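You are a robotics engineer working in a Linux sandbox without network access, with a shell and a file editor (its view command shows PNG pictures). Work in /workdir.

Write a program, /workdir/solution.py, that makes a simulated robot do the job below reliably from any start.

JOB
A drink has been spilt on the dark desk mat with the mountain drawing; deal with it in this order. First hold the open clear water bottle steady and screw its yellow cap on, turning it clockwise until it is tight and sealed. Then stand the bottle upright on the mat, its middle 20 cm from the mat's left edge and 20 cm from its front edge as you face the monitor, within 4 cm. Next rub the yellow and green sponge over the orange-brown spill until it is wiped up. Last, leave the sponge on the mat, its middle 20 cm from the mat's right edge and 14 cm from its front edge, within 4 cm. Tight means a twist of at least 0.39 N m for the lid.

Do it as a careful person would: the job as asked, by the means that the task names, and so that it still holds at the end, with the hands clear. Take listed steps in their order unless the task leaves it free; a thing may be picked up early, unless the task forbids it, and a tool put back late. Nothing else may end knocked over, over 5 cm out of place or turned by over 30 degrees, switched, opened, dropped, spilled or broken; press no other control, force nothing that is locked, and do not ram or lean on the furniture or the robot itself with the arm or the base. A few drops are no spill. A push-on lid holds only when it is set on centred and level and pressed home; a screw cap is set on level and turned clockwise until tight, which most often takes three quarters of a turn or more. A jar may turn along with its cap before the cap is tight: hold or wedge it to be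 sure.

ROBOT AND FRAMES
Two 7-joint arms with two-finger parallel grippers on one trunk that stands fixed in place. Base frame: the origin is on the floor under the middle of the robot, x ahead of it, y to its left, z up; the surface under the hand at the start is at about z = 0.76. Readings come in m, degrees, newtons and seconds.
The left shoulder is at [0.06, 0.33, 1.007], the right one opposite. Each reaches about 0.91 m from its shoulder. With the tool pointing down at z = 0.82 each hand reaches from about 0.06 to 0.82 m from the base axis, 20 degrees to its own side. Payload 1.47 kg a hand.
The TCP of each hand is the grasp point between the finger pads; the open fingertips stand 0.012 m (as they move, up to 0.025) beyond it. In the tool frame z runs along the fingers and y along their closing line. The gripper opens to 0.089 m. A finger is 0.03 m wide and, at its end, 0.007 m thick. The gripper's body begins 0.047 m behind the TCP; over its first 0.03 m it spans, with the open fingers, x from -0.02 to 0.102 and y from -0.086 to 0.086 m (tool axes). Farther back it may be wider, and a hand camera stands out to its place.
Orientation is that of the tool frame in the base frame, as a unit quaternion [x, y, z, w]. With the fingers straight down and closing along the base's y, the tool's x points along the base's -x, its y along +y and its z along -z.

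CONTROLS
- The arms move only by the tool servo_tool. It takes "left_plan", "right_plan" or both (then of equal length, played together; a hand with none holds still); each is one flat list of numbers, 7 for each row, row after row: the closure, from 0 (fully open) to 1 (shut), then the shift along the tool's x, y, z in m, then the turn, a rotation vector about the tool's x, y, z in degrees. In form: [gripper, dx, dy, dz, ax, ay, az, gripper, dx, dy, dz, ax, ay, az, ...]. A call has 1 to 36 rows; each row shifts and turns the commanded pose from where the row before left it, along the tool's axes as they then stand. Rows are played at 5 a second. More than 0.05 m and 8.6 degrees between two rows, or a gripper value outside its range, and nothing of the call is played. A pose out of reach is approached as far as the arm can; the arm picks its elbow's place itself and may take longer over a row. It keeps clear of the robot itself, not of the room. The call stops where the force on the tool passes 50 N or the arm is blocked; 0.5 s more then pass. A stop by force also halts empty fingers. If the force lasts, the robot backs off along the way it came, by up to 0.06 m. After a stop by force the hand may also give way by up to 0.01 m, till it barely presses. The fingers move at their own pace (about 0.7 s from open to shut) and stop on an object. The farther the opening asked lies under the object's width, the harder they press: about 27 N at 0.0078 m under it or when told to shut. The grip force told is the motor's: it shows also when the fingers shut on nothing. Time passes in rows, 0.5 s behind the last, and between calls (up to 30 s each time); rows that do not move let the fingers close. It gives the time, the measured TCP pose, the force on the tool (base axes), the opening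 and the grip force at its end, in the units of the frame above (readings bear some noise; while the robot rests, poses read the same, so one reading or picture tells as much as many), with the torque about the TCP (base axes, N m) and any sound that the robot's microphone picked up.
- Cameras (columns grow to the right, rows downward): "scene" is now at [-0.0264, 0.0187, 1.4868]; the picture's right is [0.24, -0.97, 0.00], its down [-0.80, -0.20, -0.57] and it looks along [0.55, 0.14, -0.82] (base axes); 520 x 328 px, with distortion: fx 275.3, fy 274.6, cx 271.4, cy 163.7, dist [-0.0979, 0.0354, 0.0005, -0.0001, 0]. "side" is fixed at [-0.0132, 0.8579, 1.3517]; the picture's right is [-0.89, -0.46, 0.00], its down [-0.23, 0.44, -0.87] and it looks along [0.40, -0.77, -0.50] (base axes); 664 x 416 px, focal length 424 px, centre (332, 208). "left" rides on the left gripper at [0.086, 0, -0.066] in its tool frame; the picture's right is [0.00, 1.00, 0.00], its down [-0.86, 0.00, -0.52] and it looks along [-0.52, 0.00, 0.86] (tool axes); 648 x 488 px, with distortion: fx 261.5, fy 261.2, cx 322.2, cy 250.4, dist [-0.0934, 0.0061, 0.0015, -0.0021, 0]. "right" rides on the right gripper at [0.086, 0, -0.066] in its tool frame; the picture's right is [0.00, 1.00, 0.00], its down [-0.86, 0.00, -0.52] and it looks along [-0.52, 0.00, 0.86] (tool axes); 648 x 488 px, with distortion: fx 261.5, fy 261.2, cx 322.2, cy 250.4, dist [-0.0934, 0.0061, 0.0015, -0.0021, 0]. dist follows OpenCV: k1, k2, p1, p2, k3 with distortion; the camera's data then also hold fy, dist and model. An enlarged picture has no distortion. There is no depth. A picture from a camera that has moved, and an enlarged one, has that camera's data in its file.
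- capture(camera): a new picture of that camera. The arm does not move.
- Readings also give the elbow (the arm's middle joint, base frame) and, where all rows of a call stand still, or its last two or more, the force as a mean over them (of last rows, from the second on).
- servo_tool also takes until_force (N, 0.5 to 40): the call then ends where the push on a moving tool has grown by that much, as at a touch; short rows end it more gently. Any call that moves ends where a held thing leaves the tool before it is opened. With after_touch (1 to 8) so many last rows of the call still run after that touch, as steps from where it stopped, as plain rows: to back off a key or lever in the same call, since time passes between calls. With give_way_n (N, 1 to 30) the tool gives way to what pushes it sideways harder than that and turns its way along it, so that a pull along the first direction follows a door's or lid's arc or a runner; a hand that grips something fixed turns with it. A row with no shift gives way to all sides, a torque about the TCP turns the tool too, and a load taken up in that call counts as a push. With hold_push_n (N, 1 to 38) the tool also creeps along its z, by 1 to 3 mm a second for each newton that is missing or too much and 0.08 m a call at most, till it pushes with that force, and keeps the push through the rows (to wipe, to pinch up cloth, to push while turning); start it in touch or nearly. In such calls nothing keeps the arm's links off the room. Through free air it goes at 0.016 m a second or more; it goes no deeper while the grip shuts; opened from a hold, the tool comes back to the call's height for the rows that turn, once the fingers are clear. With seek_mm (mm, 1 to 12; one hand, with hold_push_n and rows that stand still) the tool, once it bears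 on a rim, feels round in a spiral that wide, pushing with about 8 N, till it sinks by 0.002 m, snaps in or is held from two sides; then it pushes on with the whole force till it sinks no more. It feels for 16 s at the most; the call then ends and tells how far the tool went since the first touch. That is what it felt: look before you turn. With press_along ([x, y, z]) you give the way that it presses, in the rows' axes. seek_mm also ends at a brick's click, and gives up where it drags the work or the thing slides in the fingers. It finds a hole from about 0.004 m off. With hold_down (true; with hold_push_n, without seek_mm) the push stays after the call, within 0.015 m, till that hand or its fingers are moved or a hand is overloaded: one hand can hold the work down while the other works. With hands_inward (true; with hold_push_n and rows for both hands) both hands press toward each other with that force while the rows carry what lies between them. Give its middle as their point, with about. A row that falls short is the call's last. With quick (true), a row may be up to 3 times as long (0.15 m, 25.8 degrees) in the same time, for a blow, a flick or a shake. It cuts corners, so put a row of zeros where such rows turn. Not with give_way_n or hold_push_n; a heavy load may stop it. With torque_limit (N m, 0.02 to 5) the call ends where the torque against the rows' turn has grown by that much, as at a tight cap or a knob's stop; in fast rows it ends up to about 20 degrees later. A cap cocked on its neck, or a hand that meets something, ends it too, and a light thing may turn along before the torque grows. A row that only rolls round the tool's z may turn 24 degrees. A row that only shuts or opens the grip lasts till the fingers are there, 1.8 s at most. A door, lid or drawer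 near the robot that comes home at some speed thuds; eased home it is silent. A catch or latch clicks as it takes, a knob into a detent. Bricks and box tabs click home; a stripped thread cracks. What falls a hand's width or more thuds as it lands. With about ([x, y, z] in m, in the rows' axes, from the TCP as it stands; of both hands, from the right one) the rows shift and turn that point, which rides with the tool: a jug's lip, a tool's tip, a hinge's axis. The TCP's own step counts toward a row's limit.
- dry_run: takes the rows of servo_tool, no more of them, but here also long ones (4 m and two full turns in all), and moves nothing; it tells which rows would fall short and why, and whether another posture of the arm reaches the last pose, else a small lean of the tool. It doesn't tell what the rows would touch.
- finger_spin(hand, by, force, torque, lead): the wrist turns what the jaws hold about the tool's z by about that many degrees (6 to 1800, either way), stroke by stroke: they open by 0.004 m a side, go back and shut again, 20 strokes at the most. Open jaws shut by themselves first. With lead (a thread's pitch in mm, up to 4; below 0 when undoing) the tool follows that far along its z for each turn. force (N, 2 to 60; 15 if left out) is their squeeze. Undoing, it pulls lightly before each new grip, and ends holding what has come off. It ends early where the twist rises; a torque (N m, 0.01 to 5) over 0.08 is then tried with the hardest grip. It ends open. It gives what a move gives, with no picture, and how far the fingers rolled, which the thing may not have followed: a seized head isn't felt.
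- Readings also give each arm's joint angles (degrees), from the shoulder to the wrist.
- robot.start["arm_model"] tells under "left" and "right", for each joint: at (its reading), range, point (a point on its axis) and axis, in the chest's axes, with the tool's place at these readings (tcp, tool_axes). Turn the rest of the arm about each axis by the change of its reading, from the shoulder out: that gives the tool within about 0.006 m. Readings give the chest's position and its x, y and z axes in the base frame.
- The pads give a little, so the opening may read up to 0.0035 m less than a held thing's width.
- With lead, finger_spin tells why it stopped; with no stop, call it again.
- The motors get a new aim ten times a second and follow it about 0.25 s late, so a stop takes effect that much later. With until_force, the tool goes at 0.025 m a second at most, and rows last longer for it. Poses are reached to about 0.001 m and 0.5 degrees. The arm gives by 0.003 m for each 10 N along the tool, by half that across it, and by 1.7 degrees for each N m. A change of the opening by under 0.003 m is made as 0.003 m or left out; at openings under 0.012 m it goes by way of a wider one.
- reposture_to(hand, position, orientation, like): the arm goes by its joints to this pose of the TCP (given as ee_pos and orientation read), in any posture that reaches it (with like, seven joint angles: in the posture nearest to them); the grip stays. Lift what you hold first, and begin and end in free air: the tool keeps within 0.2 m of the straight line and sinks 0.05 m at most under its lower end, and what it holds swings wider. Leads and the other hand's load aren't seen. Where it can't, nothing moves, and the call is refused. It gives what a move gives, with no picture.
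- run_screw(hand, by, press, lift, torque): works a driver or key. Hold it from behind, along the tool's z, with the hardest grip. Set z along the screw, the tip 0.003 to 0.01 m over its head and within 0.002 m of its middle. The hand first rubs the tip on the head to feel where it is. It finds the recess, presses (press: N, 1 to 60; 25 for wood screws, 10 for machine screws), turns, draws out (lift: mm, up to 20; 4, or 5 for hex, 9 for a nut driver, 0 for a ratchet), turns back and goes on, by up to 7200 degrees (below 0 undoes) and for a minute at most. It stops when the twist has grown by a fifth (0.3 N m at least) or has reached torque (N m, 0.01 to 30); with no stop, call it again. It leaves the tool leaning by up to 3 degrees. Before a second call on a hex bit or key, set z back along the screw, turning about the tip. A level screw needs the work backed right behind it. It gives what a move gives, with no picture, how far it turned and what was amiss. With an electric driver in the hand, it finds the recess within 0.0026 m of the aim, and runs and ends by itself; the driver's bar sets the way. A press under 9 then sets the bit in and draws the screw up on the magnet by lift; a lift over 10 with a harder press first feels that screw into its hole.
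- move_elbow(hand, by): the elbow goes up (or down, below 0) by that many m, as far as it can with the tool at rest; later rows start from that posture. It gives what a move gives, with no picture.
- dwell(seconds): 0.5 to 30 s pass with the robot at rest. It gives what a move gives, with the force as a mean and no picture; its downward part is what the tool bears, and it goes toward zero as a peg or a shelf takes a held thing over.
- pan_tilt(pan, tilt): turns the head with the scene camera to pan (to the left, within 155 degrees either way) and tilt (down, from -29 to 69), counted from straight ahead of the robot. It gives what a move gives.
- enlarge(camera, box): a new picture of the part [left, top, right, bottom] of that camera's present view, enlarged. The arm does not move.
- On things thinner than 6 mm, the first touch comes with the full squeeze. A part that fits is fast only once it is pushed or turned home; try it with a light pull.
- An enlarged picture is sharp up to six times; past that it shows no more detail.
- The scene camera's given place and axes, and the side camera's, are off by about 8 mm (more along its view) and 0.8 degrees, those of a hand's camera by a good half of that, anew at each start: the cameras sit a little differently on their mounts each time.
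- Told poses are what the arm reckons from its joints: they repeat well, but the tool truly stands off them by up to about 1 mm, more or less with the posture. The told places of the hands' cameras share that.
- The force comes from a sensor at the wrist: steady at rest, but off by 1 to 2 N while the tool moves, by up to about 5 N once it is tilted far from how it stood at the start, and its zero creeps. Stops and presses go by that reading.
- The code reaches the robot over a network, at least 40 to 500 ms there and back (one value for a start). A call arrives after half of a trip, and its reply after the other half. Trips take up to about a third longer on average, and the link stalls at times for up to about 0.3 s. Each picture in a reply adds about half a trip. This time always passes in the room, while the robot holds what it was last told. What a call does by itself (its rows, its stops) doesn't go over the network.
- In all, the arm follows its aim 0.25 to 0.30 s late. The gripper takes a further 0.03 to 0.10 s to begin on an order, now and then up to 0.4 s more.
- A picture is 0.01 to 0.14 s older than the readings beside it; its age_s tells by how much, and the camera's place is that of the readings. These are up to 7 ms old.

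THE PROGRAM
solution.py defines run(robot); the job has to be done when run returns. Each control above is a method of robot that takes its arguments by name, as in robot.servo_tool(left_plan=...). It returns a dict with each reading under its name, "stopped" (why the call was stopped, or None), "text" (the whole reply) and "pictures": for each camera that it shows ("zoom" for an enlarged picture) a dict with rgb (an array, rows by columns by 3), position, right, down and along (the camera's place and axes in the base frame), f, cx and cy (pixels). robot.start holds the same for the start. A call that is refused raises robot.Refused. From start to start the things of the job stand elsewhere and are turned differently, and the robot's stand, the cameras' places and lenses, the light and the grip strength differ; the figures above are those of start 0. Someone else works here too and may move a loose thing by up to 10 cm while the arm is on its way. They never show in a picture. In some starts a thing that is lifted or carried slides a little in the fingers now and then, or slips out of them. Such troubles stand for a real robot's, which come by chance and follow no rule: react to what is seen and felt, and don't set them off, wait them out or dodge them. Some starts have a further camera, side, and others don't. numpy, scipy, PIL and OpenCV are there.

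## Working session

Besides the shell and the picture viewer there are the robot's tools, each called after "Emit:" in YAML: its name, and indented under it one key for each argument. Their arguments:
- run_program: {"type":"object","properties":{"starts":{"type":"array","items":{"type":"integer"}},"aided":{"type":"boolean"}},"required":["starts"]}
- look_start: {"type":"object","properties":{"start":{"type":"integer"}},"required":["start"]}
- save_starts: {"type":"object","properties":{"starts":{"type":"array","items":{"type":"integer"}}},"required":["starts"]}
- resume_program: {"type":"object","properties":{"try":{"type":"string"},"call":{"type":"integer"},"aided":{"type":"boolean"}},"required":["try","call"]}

Start 0 reads:
clock: 0.0
left_ee_pos: [0.34, 0.1939, 1.1899]
left_orientation: [0.0, 1.0, 0.0, 0.0]
left_ft_force: [0.0, 0.0, 0.0]
left_torque: [0.0, 0.0, 0.0]
left_grip_width: 0.0889
left_gripper_force: 0.0
left_joint angles: [68.4, -31.6, -26.0, 104.7, -13.7, 103.9, -137.5]
left_elbow: [0.04, 0.4442, 1.2808]
right_ee_pos: [0.3838, -0.0762, 1.1177]
right_orientation: [-0.001, 1.0, 0.0, 0.0]
right_ft_force: [0.0, 0.0, 0.0]
right_torque: [0.0, 0.0, 0.0]
right_grip_width: 0.0889
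right_gripper_force: 0.1
right_joint angles: [39.3, -12.2, -1.1, 105.1, -0.3, 87.1, -141.8]
right_elbow: [0.0521, -0.3372, 1.3039]
chest position: [-0.0, 0.0, 1.007]
chest axes: [[1.0, -0.0002, 0.0], [0.0002, 1.0, 0.0], [0.0, 0.0, 1.0]]
head pan, tilt: [14.0, 55.2]
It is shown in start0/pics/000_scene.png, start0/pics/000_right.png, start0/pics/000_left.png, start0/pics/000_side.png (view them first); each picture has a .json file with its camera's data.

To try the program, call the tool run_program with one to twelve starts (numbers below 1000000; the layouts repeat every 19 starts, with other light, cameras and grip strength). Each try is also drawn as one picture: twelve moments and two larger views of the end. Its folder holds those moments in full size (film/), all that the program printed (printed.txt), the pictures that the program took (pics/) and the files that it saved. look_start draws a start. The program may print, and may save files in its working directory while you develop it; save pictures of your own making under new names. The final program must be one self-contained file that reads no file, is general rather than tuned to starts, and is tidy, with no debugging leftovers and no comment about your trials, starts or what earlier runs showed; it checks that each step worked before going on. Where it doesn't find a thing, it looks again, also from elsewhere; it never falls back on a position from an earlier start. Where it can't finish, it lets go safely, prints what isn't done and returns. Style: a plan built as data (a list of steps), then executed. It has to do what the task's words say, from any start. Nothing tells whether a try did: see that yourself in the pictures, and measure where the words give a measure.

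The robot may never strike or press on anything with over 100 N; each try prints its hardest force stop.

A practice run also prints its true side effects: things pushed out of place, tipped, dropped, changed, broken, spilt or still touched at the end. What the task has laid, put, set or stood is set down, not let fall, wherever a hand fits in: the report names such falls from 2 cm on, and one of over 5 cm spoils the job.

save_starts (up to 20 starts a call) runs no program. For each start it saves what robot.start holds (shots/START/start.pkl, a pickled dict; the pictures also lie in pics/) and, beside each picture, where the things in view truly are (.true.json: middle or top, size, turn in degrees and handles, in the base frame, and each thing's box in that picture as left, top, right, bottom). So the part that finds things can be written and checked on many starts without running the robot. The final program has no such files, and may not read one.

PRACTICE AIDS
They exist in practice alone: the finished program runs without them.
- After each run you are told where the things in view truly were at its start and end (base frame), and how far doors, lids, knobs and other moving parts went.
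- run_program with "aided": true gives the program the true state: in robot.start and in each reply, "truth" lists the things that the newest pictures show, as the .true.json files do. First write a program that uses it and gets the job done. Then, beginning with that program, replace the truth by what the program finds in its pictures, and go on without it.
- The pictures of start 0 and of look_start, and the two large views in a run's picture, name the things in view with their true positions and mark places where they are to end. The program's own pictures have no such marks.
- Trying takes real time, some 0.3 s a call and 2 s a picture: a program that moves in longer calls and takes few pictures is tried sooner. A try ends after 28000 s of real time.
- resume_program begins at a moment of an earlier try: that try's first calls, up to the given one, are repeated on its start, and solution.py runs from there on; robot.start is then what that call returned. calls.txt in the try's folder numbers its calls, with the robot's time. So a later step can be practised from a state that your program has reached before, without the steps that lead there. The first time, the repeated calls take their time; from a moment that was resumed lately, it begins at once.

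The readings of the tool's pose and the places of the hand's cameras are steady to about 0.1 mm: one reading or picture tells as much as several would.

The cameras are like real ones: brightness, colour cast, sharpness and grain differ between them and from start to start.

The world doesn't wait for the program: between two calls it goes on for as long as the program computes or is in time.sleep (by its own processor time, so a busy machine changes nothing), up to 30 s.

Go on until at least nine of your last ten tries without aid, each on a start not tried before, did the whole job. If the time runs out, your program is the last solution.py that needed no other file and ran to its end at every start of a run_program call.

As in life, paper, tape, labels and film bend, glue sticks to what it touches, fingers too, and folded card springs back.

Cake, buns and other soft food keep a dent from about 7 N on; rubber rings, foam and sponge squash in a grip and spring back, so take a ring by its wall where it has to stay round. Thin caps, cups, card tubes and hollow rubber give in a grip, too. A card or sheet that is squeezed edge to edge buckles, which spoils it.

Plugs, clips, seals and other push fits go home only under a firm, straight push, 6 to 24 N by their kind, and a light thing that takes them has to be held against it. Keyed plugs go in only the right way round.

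```bash
cd /workdir; ls -laR . | head -50; for f in start0/pics/*.json; do echo $f; cat $f; echo; done; nproc; free -g; python3 -V
```

```text
.:
total 16
drwxr-xr-x  4 agent agent 4096 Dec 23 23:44 .
drwxr-xr-x 22 root  root  4096 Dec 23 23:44 ..
drwxr-xr-x  2 agent agent 4096 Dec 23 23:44 pics
drwxr-xr-x  3 agent agent 4096 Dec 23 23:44 start0

./pics:
total 8
drwxr-xr-x 2 agent agent 4096 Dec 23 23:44 .
drwxr-xr-x 4 agent agent 4096 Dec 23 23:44 ..

./start0:
total 12
drwxr-xr-x 3 agent agent 4096 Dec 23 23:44 .
drwxr-xr-x 4 agent agent 4096 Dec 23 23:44 ..
drwxr-xr-x 2 agent agent 4096 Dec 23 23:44 pics

./start0/pics:
total 1752
drwxr-xr-x 2 agent agent   4096 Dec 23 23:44 .
drwxr-xr-x 3 agent agent   4096 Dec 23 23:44 ..
-rw-r--r-- 1 agent agent    273 Jan  1  1970 000_left.json
-rw-r--r-- 1 agent agent 526495 Jan  1  1970 000_left.png
-rw-r--r-- 1 agent agent    275 Jan  1  1970 000_right.json
-rw-r--r-- 1 agent agent 464797 Jan  1  1970 000_right.png
-rw-r--r-- 1 agent agent    278 Jan  1  1970 000_scene.json
-rw-r--r-- 1 agent agent 289375 Jan  1  1970 000_scene.png
-rw-r--r-- 1 agent agent    197 Jan  1  1970 000_side.json
-rw-r--r-- 1 agent agent 480523 Jan  1  1970 000_side.png
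start0/pics/000_left.json
{"position": [0.2538, 0.1922, 1.257], "right": [-0.0011, 1.0, 0.0008], "down": [0.8552, 0.0004, 0.5183], "along": [0.5183, 0.0013, -0.8552], "f": 261.5, "cx": 322.2, "cy": 250.4, "fy": 261.2, "dist": [-0.0934, 0.0061, 0.0015, -0.0021, 0], "model": "radial", "age_s": 0.051}
start0/pics/000_right.json
{"position": [0.2968, -0.0763, 1.1838], "right": [-0.0023, 1.0, 0.0002], "down": [0.8549, 0.0018, 0.5187], "along": [0.5187, 0.0014, -0.8549], "f": 261.5, "cx": 322.2, "cy": 250.4, "fy": 261.2, "dist": [-0.0934, 0.0061, 0.0015, -0.0021, 0], "model": "radial", "age_s": 0.031}
start0/pics/000_scene.json
{"position": [-0.0264, 0.0187, 1.4868], "right": [0.2411, -0.9705, 0.0], "down": [-0.7971, -0.1981, -0.5704], "along": [0.5535, 0.1375, -0.8214], "f": 275.3, "cx": 271.4, "cy": 163.7, "fy": 274.6, "dist": [-0.0979, 0.0354, 0.0005, -0.0001, 0], "model": "radial", "age_s": 0.051}
start0/pics/000_side.json
{"position": [-0.0132, 0.8579, 1.3517], "right": [-0.8889, -0.458, 0.0], "down": [-0.2283, 0.443, -0.867], "along": [0.3971, -0.7707, -0.4984], "f": 424.3, "cx": 332.0, "cy": 208.0, "age_s": 0.046}
2
               total        used        free      shared  buff/cache   available
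Mem:               3           0           3           0           0           3
Swap:              0           0           0
Python 3.13.15
```

View /workdir/start0/pics/000_scene.png

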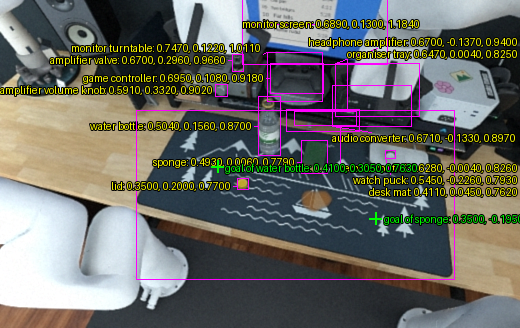

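View /workdir/start0/pics/000_right.png

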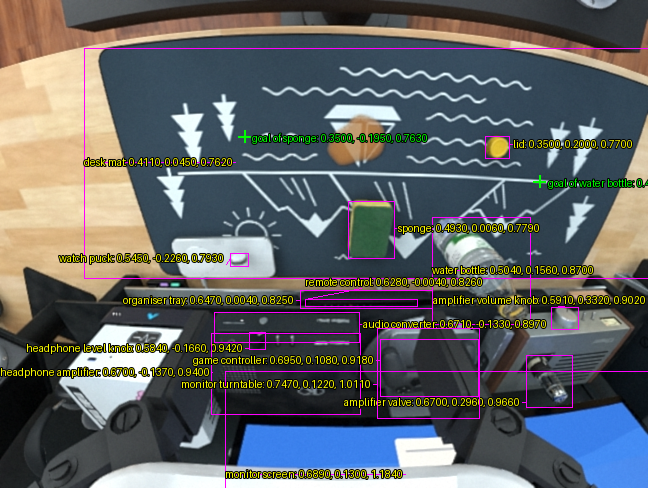

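View /workdir/start0/pics/000_left.png

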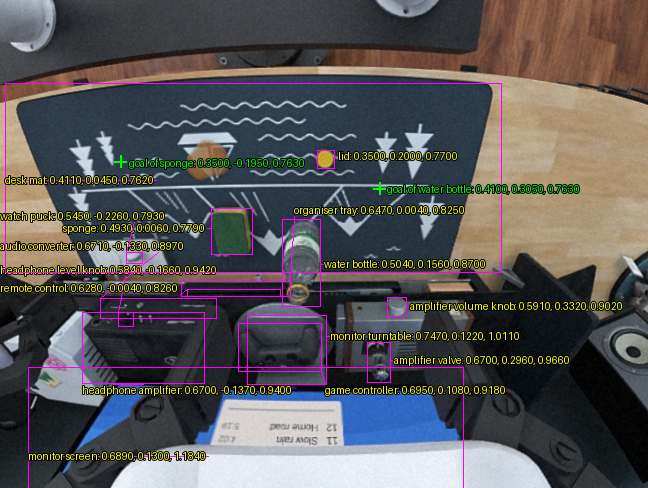

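View /workdir/start0/pics/000_side.png

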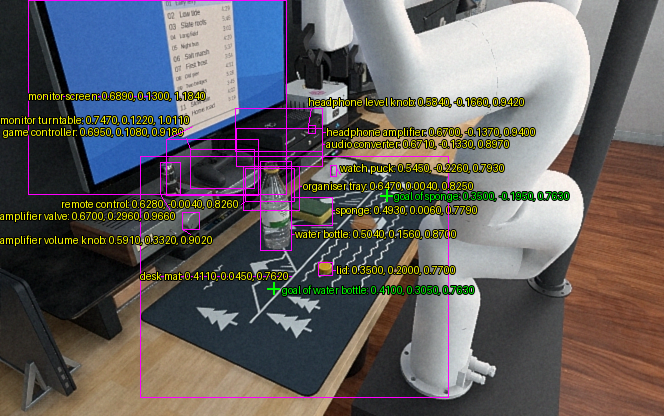

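Emit:
save_starts:
  starts: [0,1,2,3,4,5,6,7,8,9,10,11,12,13,14,15,16,17,18]

```text
shots/0: start.pkl, pics/000_scene.true.json, pics/000_right.true.json, pics/000_left.true.json, pics/000_side.true.json
shots/1: start.pkl, pics/000_scene.true.json, pics/000_right.true.json, pics/000_left.true.json, pics/000_side.true.json
shots/2: start.pkl, pics/000_scene.true.json, pics/000_right.true.json, pics/000_left.true.json, pics/000_side.true.json
shots/3: start.pkl, pics/000_scene.true.json, pics/000_right.true.json, pics/000_left.true.json, pics/000_side.true.json
shots/4: start.pkl, pics/000_scene.true.json, pics/000_right.true.json, pics/000_left.true.json, pics/000_side.true.json
shots/5: start.pkl, pics/000_scene.true.json, pics/000_right.true.json, pics/000_left.true.json, pics/000_side.true.json
shots/6: start.pkl, pics/000_scene.true.json, pics/000_right.true.json, pics/000_left.true.json, pics/000_side.true.json
shots/7: start.pkl, pics/000_scene.true.json, pics/000_right.true.json, pics/000_left.true.json, pics/000_side.true.json
shots/8: start.pkl, pics/000_scene.true.json, pics/000_right.true.json, pics/000_left.true.json, pics/000_side.true.json
shots/9: start.pkl, pics/000_scene.true.json, pics/000_right.true.json, pics/000_left.true.json, pics/000_side.true.json
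shots/10: start.pkl, pics/000_scene.true.json, pics/000_right.true.json, pics/000_left.true.json, pics/000_side.true.json
shots/11: start.pkl, pics/000_scene.true.json, pics/000_right.true.json, pics/000_left.true.json, pics/000_side.true.json
shots/12: start.pkl, pics/000_scene.true.json, pics/000_right.true.json, pics/000_left.true.json, pics/000_side.true.json
shots/13: start.pkl, pics/000_scene.true.json, pics/000_right.true.json, pics/000_left.true.json, pics/000_side.true.json
shots/14: start.pkl, pics/000_scene.true.json, pics/000_right.true.json, pics/000_left.true.json, pics/000_side.true.json
shots/15: start.pkl, pics/000_scene.true.json, pics/000_right.true.json, pics/000_left.true.json, pics/000_side.true.json
shots/16: start.pkl, pics/000_scene.true.json, pics/000_right.true.json, pics/000_left.true.json, pics/000_side.true.json
shots/17: start.pkl, pics/000_scene.true.json, pics/000_right.true.json, pics/000_left.true.json, pics/000_side.true.json
shots/18: start.pkl, pics/000_scene.true.json, pics/000_right.true.json, pics/000_left.true.json, pics/000_side.true.json
```

```bash
cd /workdir; ls shots/0 shots/0/pics; cat shots/0/pics/000_scene.true.json; echo; python3 -c "
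import pickle
d=pickle.load(open('shots/0/start.pkl','rb'))
for k,v in d.items():
    if k=='pictures':
        for c,p in v.items():
            print(c,{a:(b if a!='rgb' else b.shape) for a,b in p.items()})
    else: print(k,v)
"
```

```text
shots/0:
pics
start.pkl

shots/0/pics:
000_left.json
000_left.png
000_left.true.json
000_right.json
000_right.png
000_right.true.json
000_scene.json
000_scene.png
000_scene.true.json
000_side.json
000_side.png
000_side.true.json
{"time_s": 0.0, "things": [{"name": "water bottle", "centre": [0.504, 0.156, 0.87], "size": [0.064, 0.064, 0.213], "yaw": -102.0, "tilt": 0, "foot_top_z": [0.763, 0.976], "box": [258, 96, 280, 155]}, {"name": "desk mat", "top": [0.37, 0.06, 0.763], "size": [0.8, 0.27], "yaw": -90.0}, {"name": "sponge", "centre": [0.493, 0.006, 0.779], "corners": [[0.539, 0.034, 0.766], [0.449, 0.037, 0.766], [0.447, -0.023, 0.766], [0.537, -0.026, 0.78]], "top_z": 0.795, "box": [301, 140, 327, 173]}, {"name": "headphone level knob", "centre": [0.584, -0.166, 0.942], "handles": [[0.583, -0.166, 0.942]], "moves": "turns", "axis": [1.0, 0.0, 0.0], "pivot": [0.592, -0.166, 0.942], "now": 0.0, "shut_open": [0.0, 270.0]}, {"name": "headphone amplifier", "centre": [0.67, -0.137, 0.94], "size": [0.224, 0.156, 0.044], "yaw": -90.0, "tilt": 0, "foot_top_z": [0.918, 0.962], "box": [335, 63, 419, 116]}, {"name": "monitor screen", "centre": [0.689, 0.13, 1.184], "handles": [[0.671, -0.07, 1.365]], "moves": "turns", "axis": [0.02, 1.0, 0.0], "pivot": [0.72, 0.108, 1.185], "now": -0.0, "shut_open": [0.0, 14.0], "box": [242, -13, 387, 64]}, {"name": "audio converter", "centre": [0.671, -0.133, 0.897], "size": [0.224, 0.156, 0.044], "yaw": -90.0, "tilt": 0, "foot_top_z": [0.875, 0.918], "box": [332, 85, 411, 126]}, {"name": "desk mat", "centre":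 [0.411, 0.045, 0.762], "size": [0.898, 0.398, 0.003], "yaw": -90.0, "tilt": 0, "foot_top_z": [0.76, 0.763], "box": [136, 110, 454, 279]}, {"name": "remote control", "centre": [0.628, -0.004, 0.826], "size": [0.205, 0.043, 0.02], "yaw": -90.0, "tilt": 0, "foot_top_z": [0.816, 0.836], "box": [294, 111, 356, 125]}, {"name": "watch puck", "centre": [0.545, -0.226, 0.793], "handles": [[0.545, -0.226, 0.803]], "moves": "turns", "axis": [-0.02, 1.0, 0.0], "pivot": [0.545, -0.226, 0.78], "now": 0.0, "shut_open": [0.0, 88.0], "box": [385, 150, 395, 158]}, {"name": "amplifier volume knob", "centre": [0.591, 0.332, 0.902], "handles": [[0.589, 0.332, 0.902]], "moves": "turns", "axis": [1.0, 0.0, 0.0], "pivot": [0.6, 0.332, 0.902], "now": 0.0, "shut_open": [0.0, 270.0], "box": [215, 84, 227, 96]}, {"name": "organiser tray", "centre": [0.647, 0.004, 0.825], "size": [0.236, 0.095, 0.026], "yaw": -90.0, "tilt": 0, "foot_top_z": [0.812, 0.838], "box": [286, 109, 359, 131]}, {"name": "amplifier valve", "centre": [0.67, 0.296, 0.966], "size": [0.033, 0.033, 0.071], "yaw": -90.0, "tilt": 0, "foot_top_z": [0.931, 1.002], "box": [232, 54, 243, 71]}, {"name": "lid", "centre": [0.35, 0.2, 0.77], "size": [0.032, 0.032, 0.013], "yaw": -90.0, "tilt": 0, "foot_top_z": [0.763, 0.776], "box": [237, 178, 248, 189]}, {"name": "game controller", "centre": [0.695, 0.108, 0.918], "size": [0.164, 0.108, 0.054], "yaw": -84.0, "tilt": 0, "foot_top_z": [0.891, 0.945], "box": [270, 63, 323, 93]}, {"name": "monitor turntable", "centre": [0.747, 0.122, 1.011], "moves": "turns", "axis": [0.0, 0.0, 1.0], "pivot": [0.708, 0.108, 0.883], "now": 0.0, "shut_open": [0.0, 6.0], "box": [267, 52, 322, 101]}]}
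stopped None
text clock: 0.0
left_ee_pos: [0.34, 0.1939, 1.1899]
left_orientation: [0.0, 1.0, 0.0, 0.0]
left_ft_force: [0.0, 0.0, 0.0]
left_torque: [0.0, 0.0, 0.0]
left_grip_width: 0.0889
left_gripper_force: 0.0
left_joint angles: [68.4, -31.6, -26.0, 104.7, -13.7, 103.9, -137.5]
left_elbow: [0.04, 0.4442, 1.2808]
right_ee_pos: [0.3838, -0.0762, 1.1177]
right_orientation: [-0.001, 1.0, 0.0, 0.0]
right_ft_force: [0.0, 0.0, 0.0]
right_torque: [0.0, 0.0, 0.0]
right_grip_width: 0.0889
right_gripper_force: 0.1
right_joint angles: [39.3, -12.2, -1.1, 105.1, -0.3, 87.1, -141.8]
right_elbow: [0.0521, -0.3372, 1.3039]
chest position: [-0.0, 0.0, 1.007]
chest axes: [[1.0, -0.0002, 0.0], [0.0002, 1.0, 0.0], [0.0, 0.0, 1.0]]
head pan, tilt: [14.0, 55.2]
clock 0.0
left_ee_pos [0.34, 0.1939, 1.1899]
left_orientation [0.0, 1.0, 0.0, 0.0]
left_ft_force [0.0, 0.0, 0.0]
left_torque [0.0, 0.0, 0.0]
left_grip_width 0.0889
left_gripper_force 0.0
left_joint angles [68.4, -31.6, -26.0, 104.7, -13.7, 103.9, -137.5]
left_elbow [0.04, 0.4442, 1.2808]
right_ee_pos [0.3838, -0.0762, 1.1177]
right_orientation [-0.001, 1.0, 0.0, 0.0]
right_ft_force [0.0, 0.0, 0.0]
right_torque [0.0, 0.0, 0.0]
right_grip_width 0.0889
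right_gripper_force 0.1
right_joint angles [39.3, -12.2, -1.1, 105.1, -0.3, 87.1, -141.8]
right_elbow [0.0521, -0.3372, 1.3039]
chest position [-0.0, 0.0, 1.007]
chest axes [[1.0, -0.0002, 0.0], [0.0002, 1.0, 0.0], [0.0, 0.0, 1.0]]
head pan, tilt [14.0, 55.2]
scene {'position': array([-0.0264,  0.0187,  1.4868]), 'right': array([ 0.2411, -0.9705,  0.    ]), 'down': array([-0.7971, -0.1981, -0.5704]), 'along': array([ 0.5535,  0.1375, -0.8214]), 'f': 275.3, 'cx': 271.4, 'cy': 163.7, 'fy': 274.6, 'dist': array([-0.0979,  0.0354,  0.0005, -0.0001,  0.    ]), 'model': 'radial', 'age_s': 0.051, 'rgb': (328, 520, 3)}
right {'position': array([ 0.2968, -0.0763,  1.1838]), 'right': array([-2.3e-03,  1.0e+00,  2.0e-04]), 'down': array([0.8549, 0.0018, 0.5187]), 'along': array([ 0.5187,  0.0014, -0.8549]), 'f': 261.5, 'cx': 322.2, 'cy': 250.4, 'fy': 261.2, 'dist': array([-0.0934,  0.0061,  0.0015, -0.0021,  0.    ]), 'model': 'radial', 'age_s': 0.031, 'rgb': (488, 648, 3)}
left {'position': array([0.2538, 0.1922, 1.257 ]), 'right': array([-1.1e-03,  1.0e+00,  8.0e-04]), 'down': array([8.552e-01, 4.000e-04, 5.183e-01]), 'along': array([ 0.5183,  0.0013, -0.8552]), 'f': 261.5, 'cx': 322.2, 'cy': 250.4, 'fy': 261.2, 'dist': array([-0.0934,  0.0061,  0.0015, -0.0021,  0.    ]), 'model': 'radial', 'age_s': 0.051, 'rgb': (488, 648, 3)}
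side {'position': array([-0.0132,  0.8579,  1.3517]), 'right': array([-0.8889, -0.458 ,  0.    ]), 'down': array([-0.2283,  0.443 , -0.867 ]), 'along': array([ 0.3971, -0.7707, -0.4984]), 'f': 424.3, 'cx': 332.0, 'cy': 208.0, 'age_s': 0.046, 'rgb': (416, 664, 3)}
arm_model {'left': {'at': [68.41, -31.63, -26.01, 104.65, -13.74, 103.94, -137.49], 'range': [[-175.0, 175.0], [-116.0, 118.0], [-175.0, 175.0], [-3.0, 181.0], [-175.0, 175.0], [-95.0, 178.0], [-175.0, 175.0]], 'point': [[0.06, 0.33, 0.0], [0.06, 0.33, 0.0], [0.0035, 0.4729, 0.2495], [0.0397, 0.444, 0.2742], [0.2838, 0.2452, 0.4297], [0.2838, 0.2452, 0.4297], [0.3399, 0.194, 0.3327]], 'axis': [[0.0, 0.0, -1.0], [0.9299, 0.3679, 0.0], [0.1929, -0.4876, -0.8515], [0.6983, 0.6779, -0.23], [-0.7157, 0.6556, -0.2406], [0.6754, 0.7375, 0.0006], [-0.0002, -0.0006, 1.0]], 'slides': [False, False, False, False, False, False, False], 'tcp': [0.3399, 0.194, 0.1829], 'tool_axes': [[-1.0, -0.0005, -0.0002], [-0.0005, 1.0, 0.0006], [0.0002, 0.0006, -1.0]]}, 'right': {'at': [39.35, -12.17, -1.08, 105.07, -0.26, 87.08, -141.78], 'range': [[-175.0, 175.0], [-116.0, 118.0], [-175.0, 175.0], [-3.0, 181.0], [-175.0, 175.0], [-95.0, 178.0], [-175.0, 175.0]], 'point': [[0.06, -0.33, 0.0], [0.06, -0.33, 0.0], [0.0122, -0.3692, 0.2864], [0.0525, -0.3374, 0.2975], [0.3242, -0.1232, 0.3575], [0.3242, -0.1232, 0.3575], [0.3839, -0.0761, 0.2606]], 'axis': [[0.0, 0.0, 1.0], [-0.634, 0.7733, 0.0], [-0.163, -0.1337, 0.9775], [-0.6197, 0.7849, 0.004], [0.7837, 0.619, -0.0506], [-0.6199, 0.7847, -0.0005], [0.0005, -0.0003, -1.0]], 'slides': [False, False, False, False, False, False, False], 'tcp': [0.384, -0.0761, 0.1108], 'tool_axes': [[-1.0, -0.0016, -0.0005], [-0.0016, 1.0, -0.0003], [0.0005, -0.0003, -1.0]]}}
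```

```bash
cd /workdir; cat > /tmp/tab.py <<'E'
import pickle,json,glob,sys
for s in map(int,sys.argv[1:]):
    d=pickle.load(open(f'shots/{s}/start.pkl','rb'))
    T={}
    for f in glob.glob(f'shots/{s}/pics/*.true.json'):
        for t in json.load(open(f))['things']:
            n=t['name']+('_top' if 'top' in t else '')
            T[n]=t
    print('==',s,d['left_ee_pos'],d['right_ee_pos'],d['head pan, tilt'],list(d['pictures']),d['chest position'])
    for n in ['water bottle','lid','sponge','desk mat','desk mat_top','watch puck','monitor screen']:
        t=T.get(n)
        if t: print('  ',n,{k:v for k,v in t.items() if k in('centre','top','size','yaw','corners','tilt','top_z')})
    if s==0: print(list(T))
    print('   other',set(T)-{'water bottle','lid','sponge','desk mat','desk mat_top','watch puck','monitor screen','headphone level knob','headphone amplifier','audio converter','remote control','amplifier volume knob','organiser tray','amplifier valve','game controller','monitor turntable'})
E
python3 /tmp/tab.py $(seq 0 18)
```

```text
== 0 [0.34, 0.1939, 1.1899] [0.3838, -0.0762, 1.1177] [14.0, 55.2] ['scene', 'right', 'left', 'side'] [-0.0, 0.0, 1.007]
   water bottle {'centre': [0.504, 0.156, 0.87], 'size': [0.064, 0.064, 0.213], 'yaw': -102.0, 'tilt': 0}
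   lid {'centre': [0.35, 0.2, 0.77], 'size': [0.032, 0.032, 0.013], 'yaw': -90.0, 'tilt': 0}
   sponge {'centre': [0.493, 0.006, 0.779], 'corners': [[0.539, 0.034, 0.766], [0.449, 0.037, 0.766], [0.447, -0.023, 0.766], [0.537, -0.026, 0.78]], 'top_z': 0.795}
   desk mat {'centre': [0.411, 0.045, 0.762], 'size': [0.898, 0.398, 0.003], 'yaw': -90.0, 'tilt': 0}
   desk mat_top {'top': [0.37, 0.06, 0.763], 'size': [0.8, 0.27], 'yaw': -90.0}
   watch puck {'centre': [0.545, -0.226, 0.793]}
   monitor screen {'centre': [0.689, 0.13, 1.184]}
['water bottle', 'desk mat_top', 'sponge', 'headphone level knob', 'headphone amplifier', 'monitor screen', 'audio converter', 'desk mat', 'remote control', 'watch puck', 'amplifier volume knob', 'organiser tray', 'amplifier valve', 'lid', 'game controller', 'monitor turntable']
   other set()
== 1 [0.3637, 0.1461, 1.2136] [0.3465, -0.182, 1.1296] [-15.2, 64.2] ['scene', 'right', 'left', 'side'] [0.0001, 0.0001, 1.0069]
   water bottle {'centre': [0.508, 0.071, 0.87], 'size': [0.064, 0.064, 0.213], 'yaw': 53.0, 'tilt': 0}
   lid {'centre': [0.35, 0.1, 0.77], 'size': [0.032, 0.032, 0.013], 'yaw': -90.0, 'tilt': 0}
   sponge {'centre': [0.348, -0.234, 0.779], 'corners': [[0.383, -0.275, 0.766], [0.372, -0.186, 0.766], [0.313, -0.193, 0.766], [0.323, -0.282, 0.78]], 'top_z': 0.795}
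   desk mat {'centre': [0.41, -0.055, 0.762], 'size': [0.898, 0.398, 0.003], 'yaw': -90.0, 'tilt': 0}
   desk mat_top {'top': [0.37, -0.04, 0.763], 'size': [0.8, 0.27], 'yaw': -90.0}
   watch puck {'centre': [0.545, -0.326, 0.793]}
   monitor screen {'centre': [0.689, 0.03, 1.184]}
   other set()
== 2 [0.3338, 0.2055, 1.1228] [0.3691, -0.1313, 1.1491] [8.7, 48.5] ['scene', 'right', 'left', 'side'] [-0.0001, -0.0, 1.0071]
   water bottle {'centre': [0.405, 0.116, 0.87], 'size': [0.064, 0.064, 0.213], 'yaw': -141.0, 'tilt': 0}
   lid {'centre': [0.45, 0.2, 0.77], 'size': [0.032, 0.032, 0.013], 'yaw': -90.0, 'tilt': 0}
   sponge {'centre': [0.598, -0.075, 0.779], 'corners': [[0.651, -0.085, 0.766], [0.586, -0.022, 0.766], [0.545, -0.066, 0.766], [0.609, -0.128, 0.78]], 'top_z': 0.795}
   desk mat {'centre': [0.511, 0.045, 0.762], 'size': [0.898, 0.398, 0.003], 'yaw': -90.0, 'tilt': 0}
   desk mat_top {'top': [0.47, 0.06, 0.763], 'size': [0.8, 0.27], 'yaw': -90.0}
   other {'computer power button'}
== 3 [0.332, 0.2078, 1.1415] [0.3867, -0.0608, 1.2028] [6.7, 52.2] ['scene', 'right', 'left', 'side'] [-0.0003, -0.0001, 1.0071]
   water bottle {'centre': [0.433, 0.185, 0.87], 'size': [0.064, 0.064, 0.213], 'yaw': -99.0, 'tilt': 0}
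   lid {'centre': [0.35, 0.2, 0.77], 'size': [0.032, 0.032, 0.013], 'yaw': -90.0, 'tilt': 0}
   sponge {'centre': [0.429, -0.23, 0.779], 'corners': [[0.467, -0.269, 0.78], [0.45, -0.181, 0.766], [0.391, -0.192, 0.78], [0.408, -0.28, 0.792]], 'top_z': 0.795}
   desk mat {'centre': [0.411, 0.045, 0.762], 'size': [0.898, 0.398, 0.003], 'yaw': -90.0, 'tilt': 0}
   desk mat_top {'top': [0.37, 0.06, 0.763], 'size': [0.8, 0.27], 'yaw': -90.0}
   monitor screen {'centre': [0.689, 0.13, 1.184]}
   other {'input button', 'computer power button', 'portable drive', 'monitor power button'}
== 4 [0.3724, 0.1216, 1.1184] [0.3628, -0.1486, 1.1419] [-2.5, 57.6] ['scene', 'right', 'left', 'side'] [0.0, -0.0, 1.0068]
   water bottle {'centre': [0.406, 0.071, 0.87], 'size': [0.064, 0.064, 0.213], 'yaw': -50.0, 'tilt': 0}
   lid {'centre': [0.45, 0.15, 0.77], 'size': [0.032, 0.032, 0.013], 'yaw': -90.0, 'tilt': 0}
   sponge {'centre': [0.376, -0.218, 0.779], 'corners': [[0.423, -0.245, 0.78], [0.383, -0.165, 0.792], [0.329, -0.191, 0.766], [0.369, -0.271, 0.766]], 'top_z': 0.795}
   desk mat {'centre': [0.51, -0.005, 0.762], 'size': [0.898, 0.398, 0.003], 'yaw': -90.0, 'tilt': 0}
   desk mat_top {'top': [0.47, 0.01, 0.763], 'size': [0.8, 0.27], 'yaw': -90.0}
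   monitor screen {'centre': [0.789, 0.08, 1.184]}
   other {'computer power button'}
== 5 [0.3606, 0.1519, 1.1656] [0.3583, -0.1592, 1.1664] [-1.6, 58.3] ['scene', 'right', 'left', 'side'] [-0.0001, -0.0002, 1.007]
   water bottle {'centre': [0.583, 0.101, 0.87], 'size': [0.064, 0.064, 0.213], 'yaw': 96.0, 'tilt': 0}
   lid {'centre': [0.45, 0.15, 0.77], 'size': [0.032, 0.032, 0.013], 'yaw': -90.0, 'tilt': 0}
   sponge {'centre': [0.363, -0.175, 0.779], 'corners': [[0.417, -0.173, 0.78], [0.34, -0.126, 0.766], [0.309, -0.177, 0.78], [0.386, -0.224, 0.792]], 'top_z': 0.795}
   desk mat_top {'top': [0.47, 0.01, 0.763], 'size': [0.8, 0.27], 'yaw': -90.0}
   monitor screen {'centre': [0.789, 0.08, 1.184]}
   other {'computer power button'}
== 6 [0.3569, 0.1605, 1.1731] [0.3586, -0.1571, 1.1741] [1.1, 49.7] ['scene', 'right', 'left', 'side'] [-0.0001, 0.0, 1.0069]
   water bottle {'centre': [0.53, 0.102, 0.87], 'size': [0.064, 0.064, 0.213], 'yaw': -163.0, 'tilt': 0}
   lid {'centre': [0.45, 0.15, 0.77], 'size': [0.032, 0.032, 0.013], 'yaw': -90.0, 'tilt': 0}
   sponge {'centre': [0.548, -0.218, 0.779], 'corners': [[0.592, -0.188, 0.766], [0.537, -0.165, 0.78], [0.503, -0.249, 0.792], [0.559, -0.271, 0.766]], 'top_z': 0.795}
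   desk mat_top {'top': [0.47, 0.01, 0.763], 'size': [0.8, 0.27], 'yaw': -90.0}
   monitor screen {'centre': [0.789, 0.08, 1.184]}
   other set()
== 7 [0.3532, 0.1689, 1.1465] [0.3741, -0.1154, 1.1723] [2.7, 59.6] ['scene', 'right', 'left', 'side'] [0.0001, -0.0, 1.0069]
   water bottle {'centre': [0.474, 0.146, 0.87], 'size': [0.064, 0.064, 0.213], 'yaw': 12.0, 'tilt': 0}
   lid {'centre': [0.4, 0.15, 0.77], 'size': [0.032, 0.032, 0.013], 'yaw': -90.0, 'tilt': 0}
   sponge {'centre': [0.403, -0.173, 0.779], 'corners': [[0.448, -0.203, 0.792], [0.448, -0.143, 0.766], [0.358, -0.143, 0.766], [0.358, -0.203, 0.766]], 'top_z': 0.795}
   desk mat {'centre': [0.461, -0.004, 0.762], 'size': [0.898, 0.398, 0.003], 'yaw': -90.0, 'tilt': 0}
   desk mat_top {'top': [0.42, 0.01, 0.763], 'size': [0.8, 0.27], 'yaw': -90.0}
   monitor screen {'centre': [0.739, 0.08, 1.184]}
   other {'computer power button'}
== 8 [0.3594, 0.1548, 1.1437] [0.3458, -0.1836, 1.1337] [-3.4, 55.1] ['scene', 'right', 'left', 'side'] [-0.0001, -0.0001, 1.0072]
   water bottle {'centre': [0.556, 0.071, 0.87], 'size': [0.064, 0.064, 0.213], 'yaw': -112.0, 'tilt': 0}
   lid {'centre': [0.4, 0.15, 0.77], 'size': [0.032, 0.032, 0.013], 'yaw': -90.0, 'tilt': 0}
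   sponge {'centre': [0.37, -0.248, 0.779], 'corners': [[0.415, -0.278, 0.766], [0.415, -0.218, 0.766], [0.325, -0.218, 0.78], [0.325, -0.278, 0.766]], 'top_z': 0.795}
   desk mat {'centre': [0.46, -0.005, 0.762], 'size': [0.898, 0.398, 0.003], 'yaw': -90.0, 'tilt': 0}
   desk mat_top {'top': [0.42, 0.01, 0.763], 'size': [0.8, 0.27], 'yaw': -90.0}
   watch puck {'centre': [0.595, -0.276, 0.793]}
   monitor screen {'centre': [0.739, 0.08, 1.184]}
   other {'computer power button', 'portable drive'}
== 9 [0.3507, 0.1735, 1.1294] [0.3605, -0.1525, 1.1269] [-5.6, 54.8] ['scene', 'right', 'left', 'side'] [-0.0001, -0.0, 1.0068]
   water bottle {'centre': [0.554, 0.042, 0.87], 'size': [0.064, 0.064, 0.213], 'yaw': -109.0, 'tilt': 0}
   lid {'centre': [0.4, 0.15, 0.77], 'size': [0.032, 0.032, 0.013], 'yaw': -90.0, 'tilt': 0}
   sponge {'centre': [0.293, -0.093, 0.779], 'corners': [[0.332, -0.13, 0.766], [0.312, -0.043, 0.78], [0.253, -0.056, 0.792], [0.274, -0.144, 0.766]], 'top_z': 0.795}
   desk mat {'centre': [0.46, -0.005, 0.762], 'size': [0.898, 0.398, 0.003], 'yaw': -90.0, 'tilt': 0}
   desk mat_top {'top': [0.42, 0.01, 0.763], 'size': [0.8, 0.27], 'yaw': -90.0}
   watch puck {'centre': [0.595, -0.276, 0.793]}
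   monitor screen {'centre': [0.739, 0.08, 1.184]}
   other {'computer power button', 'portable drive'}
== 10 [0.3605, 0.153, 1.1856] [0.3691, -0.1297, 1.1228] [-8.1, 54.3] ['scene', 'right', 'left', 'side'] [-0.0001, 0.0, 1.007]
   water bottle {'centre': [0.558, 0.117, 0.87], 'size': [0.064, 0.064, 0.213], 'yaw': 50.0, 'tilt': 0}
   lid {'centre': [0.4, 0.15, 0.77], 'size': [0.032, 0.032, 0.013], 'yaw': -90.0, 'tilt': 0}
   sponge {'centre': [0.554, -0.1, 0.779], 'corners': [[0.593, -0.063, 0.766], [0.535, -0.05, 0.78], [0.515, -0.137, 0.792], [0.573, -0.151, 0.78]], 'top_z': 0.795}
   desk mat {'centre': [0.46, -0.005, 0.762], 'size': [0.898, 0.398, 0.003], 'yaw': -90.0, 'tilt': 0}
   desk mat_top {'top': [0.42, 0.01, 0.763], 'size': [0.8, 0.27], 'yaw': -90.0}
   watch puck {'centre': [0.595, -0.276, 0.793]}
   monitor screen {'centre': [0.739, 0.08, 1.184]}
   other {'computer power button', 'monitor power button'}
== 11 [0.3714, 0.125, 1.1266] [0.3538, -0.1687, 1.1537] [-5.2, 54.3] ['scene', 'right', 'left', 'side'] [-0.0, 0.0, 1.0067]
   water bottle {'centre': [0.582, 0.083, 0.87], 'size': [0.064, 0.064, 0.213], 'yaw': 102.0, 'tilt': 0}
   lid {'centre': [0.45, 0.15, 0.77], 'size': [0.032, 0.032, 0.013], 'yaw': -90.0, 'tilt': 0}
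   sponge {'centre': [0.353, -0.23, 0.779], 'corners': [[0.388, -0.189, 0.766], [0.328, -0.182, 0.766], [0.318, -0.271, 0.792], [0.378, -0.278, 0.766]], 'top_z': 0.795}
   desk mat {'centre': [0.51, -0.005, 0.762], 'size': [0.898, 0.398, 0.003], 'yaw': -90.0, 'tilt': 0}
   desk mat_top {'top': [0.47, 0.01, 0.763], 'size': [0.8, 0.27], 'yaw': -90.0}
   monitor screen {'centre': [0.789, 0.08, 1.184]}
   other {'computer power button'}
== 12 [0.3669, 0.1366, 1.2012] [0.3712, -0.1249, 1.195] [1.4, 53.1] ['scene', 'right', 'left', 'side'] [-0.0001, -0.0002, 1.0069]
   water bottle {'centre': [0.535, 0.076, 0.87], 'size': [0.064, 0.064, 0.213], 'yaw': -81.0, 'tilt': 0}
   lid {'centre': [0.45, 0.15, 0.77], 'size': [0.032, 0.032, 0.013], 'yaw': -90.0, 'tilt': 0}
   sponge {'centre': [0.368, -0.2, 0.779], 'corners': [[0.421, -0.209, 0.78], [0.396, -0.154, 0.766], [0.315, -0.192, 0.766], [0.34, -0.246, 0.766]], 'top_z': 0.795}
   desk mat_top {'top': [0.47, 0.01, 0.763], 'size': [0.8, 0.27], 'yaw': -90.0}
   monitor screen {'centre': [0.789, 0.08, 1.184]}
   other {'input button', 'computer power button'}
== 13 [0.373, 0.1179, 1.1497] [0.3507, -0.1743, 1.1801] [5.8, 62.8] ['scene', 'right', 'left', 'side'] [0.0, -0.0, 1.0069]
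   water bottle {'centre': [0.439, 0.059, 0.87], 'size': [0.064, 0.064, 0.213], 'yaw': 65.0, 'tilt': 0}
   lid {'centre': [0.4, 0.15, 0.77], 'size': [0.032, 0.032, 0.013], 'yaw': -90.0, 'tilt': 0}
   sponge {'centre': [0.411, -0.287, 0.779], 'corners': [[0.46, -0.31, 0.766], [0.451, -0.251, 0.766], [0.362, -0.264, 0.792], [0.371, -0.324, 0.766]], 'top_z': 0.795}
   desk mat {'centre': [0.46, -0.005, 0.762], 'size': [0.898, 0.398, 0.003], 'yaw': -90.0, 'tilt': 0}
   desk mat_top {'top': [0.42, 0.01, 0.763], 'size': [0.8, 0.27], 'yaw': -90.0}
   monitor screen {'centre': [0.739, 0.08, 1.184]}
   other {'computer power button', 'portable drive', 'monitor power button'}
== 14 [0.3803, 0.0942, 1.2022] [0.3508, -0.1743, 1.207] [-4.5, 57.3] ['scene', 'right', 'left', 'side'] [0.0, -0.0002, 1.007]
   water bottle {'centre': [0.456, 0.03, 0.87], 'size': [0.064, 0.064, 0.213], 'yaw': -30.0, 'tilt': 0}
   lid {'centre': [0.35, 0.1, 0.77], 'size': [0.032, 0.032, 0.013], 'yaw': -90.0, 'tilt': 0}
   sponge {'centre': [0.364, -0.313, 0.779], 'corners': [[0.414, -0.292, 0.792], [0.364, -0.259, 0.766], [0.314, -0.334, 0.766], [0.364, -0.367, 0.78]], 'top_z': 0.795}
   desk mat_top {'top': [0.37, -0.04, 0.763], 'size': [0.8, 0.27], 'yaw': -90.0}
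   monitor screen {'centre': [0.689, 0.03, 1.184]}
   other {'monitor power button', 'portable drive'}
== 15 [0.3734, 0.2732, 1.171] [0.3842, -0.0768, 1.1786] [8.7, 59.4] ['scene', 'right', 'left', 'side'] [0.0001, -0.0, 1.007]
   water bottle {'centre': [0.305, 0.114, 0.87], 'size': [0.064, 0.064, 0.213], 'yaw': -172.0, 'tilt': 0}
   lid {'centre': [0.35, 0.2, 0.77], 'size': [0.032, 0.032, 0.013], 'yaw': -90.0, 'tilt': 0}
   sponge {'centre': [0.477, -0.086, 0.779], 'corners': [[0.527, -0.066, 0.766], [0.478, -0.032, 0.78], [0.427, -0.106, 0.792], [0.476, -0.14, 0.78]], 'top_z': 0.795}
   desk mat_top {'top': [0.37, 0.06, 0.763], 'size': [0.8, 0.27], 'yaw': -90.0}
   monitor screen {'centre': [0.689, 0.13, 1.184]}
   other {'input button', 'computer power button', 'valve amplifier', 'portable drive', 'monitor power button'}
== 16 [0.352, 0.1717, 1.1184] [0.3498, -0.1764, 1.2042] [-3.2, 52.4] ['scene', 'right', 'left', 'side'] [-0.0, -0.0001, 1.0069]
   water bottle {'centre': [0.499, 0.054, 0.87], 'size': [0.064, 0.064, 0.213], 'yaw': -71.0, 'tilt': 0}
   lid {'centre': [0.35, 0.15, 0.77], 'size': [0.032, 0.032, 0.013], 'yaw': -90.0, 'tilt': 0}
   sponge {'centre': [0.378, -0.181, 0.779], 'corners': [[0.427, -0.204, 0.766], [0.418, -0.145, 0.766], [0.329, -0.158, 0.792], [0.338, -0.218, 0.766]], 'top_z': 0.795}
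   desk mat {'centre': [0.41, -0.005, 0.762], 'size': [0.898, 0.398, 0.003], 'yaw': -90.0, 'tilt': 0}
   desk mat_top {'top': [0.37, 0.01, 0.763], 'size': [0.8, 0.27], 'yaw': -90.0}
   monitor screen {'centre': [0.689, 0.08, 1.184]}
   other {'valve amplifier', 'input button', 'computer power button', 'portable drive'}
== 17 [0.3622, 0.1479, 1.116] [0.3475, -0.1799, 1.1382] [17.5, 58.9] ['scene', 'right', 'left', 'side'] [-0.0001, 0.0, 1.007]
   water bottle {'centre': [0.465, 0.046, 0.87], 'size': [0.064, 0.064, 0.213], 'yaw': 87.0, 'tilt': 0}
   lid {'centre': [0.35, 0.15, 0.77], 'size': [0.032, 0.032, 0.013], 'yaw': -90.0, 'tilt': 0}
   sponge {'centre': [0.294, -0.25, 0.779], 'corners': [[0.347, -0.239, 0.766], [0.304, -0.197, 0.766], [0.241, -0.261, 0.78], [0.284, -0.303, 0.766]], 'top_z': 0.795}
   desk mat {'centre': [0.41, -0.005, 0.762], 'size': [0.898, 0.398, 0.003], 'yaw': -90.0, 'tilt': 0}
   desk mat_top {'top': [0.37, 0.01, 0.763], 'size': [0.8, 0.27], 'yaw': -90.0}
   monitor screen {'centre': [0.689, 0.08, 1.184]}
   other {'input button', 'computer power button', 'portable drive', 'monitor power button'}
== 18 [0.3463, 0.1824, 1.2148] [0.3818, -0.0887, 1.1581] [-6.9, 48.6] ['scene', 'right', 'left', 'side'] [-0.0, -0.0001, 1.007]
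   water bottle {'centre': [0.47, 0.158, 0.87], 'size': [0.064, 0.064, 0.213], 'yaw': -6.0, 'tilt': 0}
   lid {'centre': [0.4, 0.15, 0.77], 'size': [0.032, 0.032, 0.013], 'yaw': -90.0, 'tilt': 0}
   sponge {'centre': [0.435, -0.185, 0.779], 'corners': [[0.483, -0.209, 0.766], [0.476, -0.15, 0.766], [0.387, -0.161, 0.78], [0.394, -0.221, 0.766]], 'top_z': 0.795}
   desk mat {'centre': [0.46, -0.005, 0.762], 'size': [0.898, 0.398, 0.003], 'yaw': -90.0, 'tilt': 0}
   desk mat_top {'top': [0.42, 0.01, 0.763], 'size': [0.8, 0.27], 'yaw': -90.0}
   monitor screen {'centre': [0.739, 0.08, 1.184]}
   other {'computer power button'}
```

```bash
cd /workdir; cat > /tmp/mont.py <<'E'
import pickle,sys,numpy as np,cv2
cam=sys.argv[1]; out=sys.argv[2]; cols=int(sys.argv[3])
ims=[]
for s in map(int,sys.argv[4:]):
    d=pickle.load(open(f'shots/{s}/start.pkl','rb'))
    im=d['pictures'][cam]['rgb'][:,:,::-1].copy()
    cv2.putText(im,str(s),(5,25),0,0.8,(0,255,0),2)
    ims.append(im)
h=max(i.shape[0] for i in ims); w=max(i.shape[1] for i in ims)
print(set(i.shape for i in ims))
rows=(len(ims)+cols-1)//cols
M=np.zeros((rows*h,cols*w,3),np.uint8)
for k,i in enumerate(ims): M[k//cols*h:k//cols*h+i.shape[0],k%cols*w:k%cols*w+i.shape[1]]=i
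cv2.imwrite(out,M)
E
mkdir -p /tmp/v; python3 /tmp/mont.py scene /tmp/v/a.png 3 $(seq 0 8); python3 /tmp/mont.py scene /tmp/v/b.png 3 $(seq 9 18)
```

```text
{(328, 520, 3)}
{(328, 520, 3)}
```

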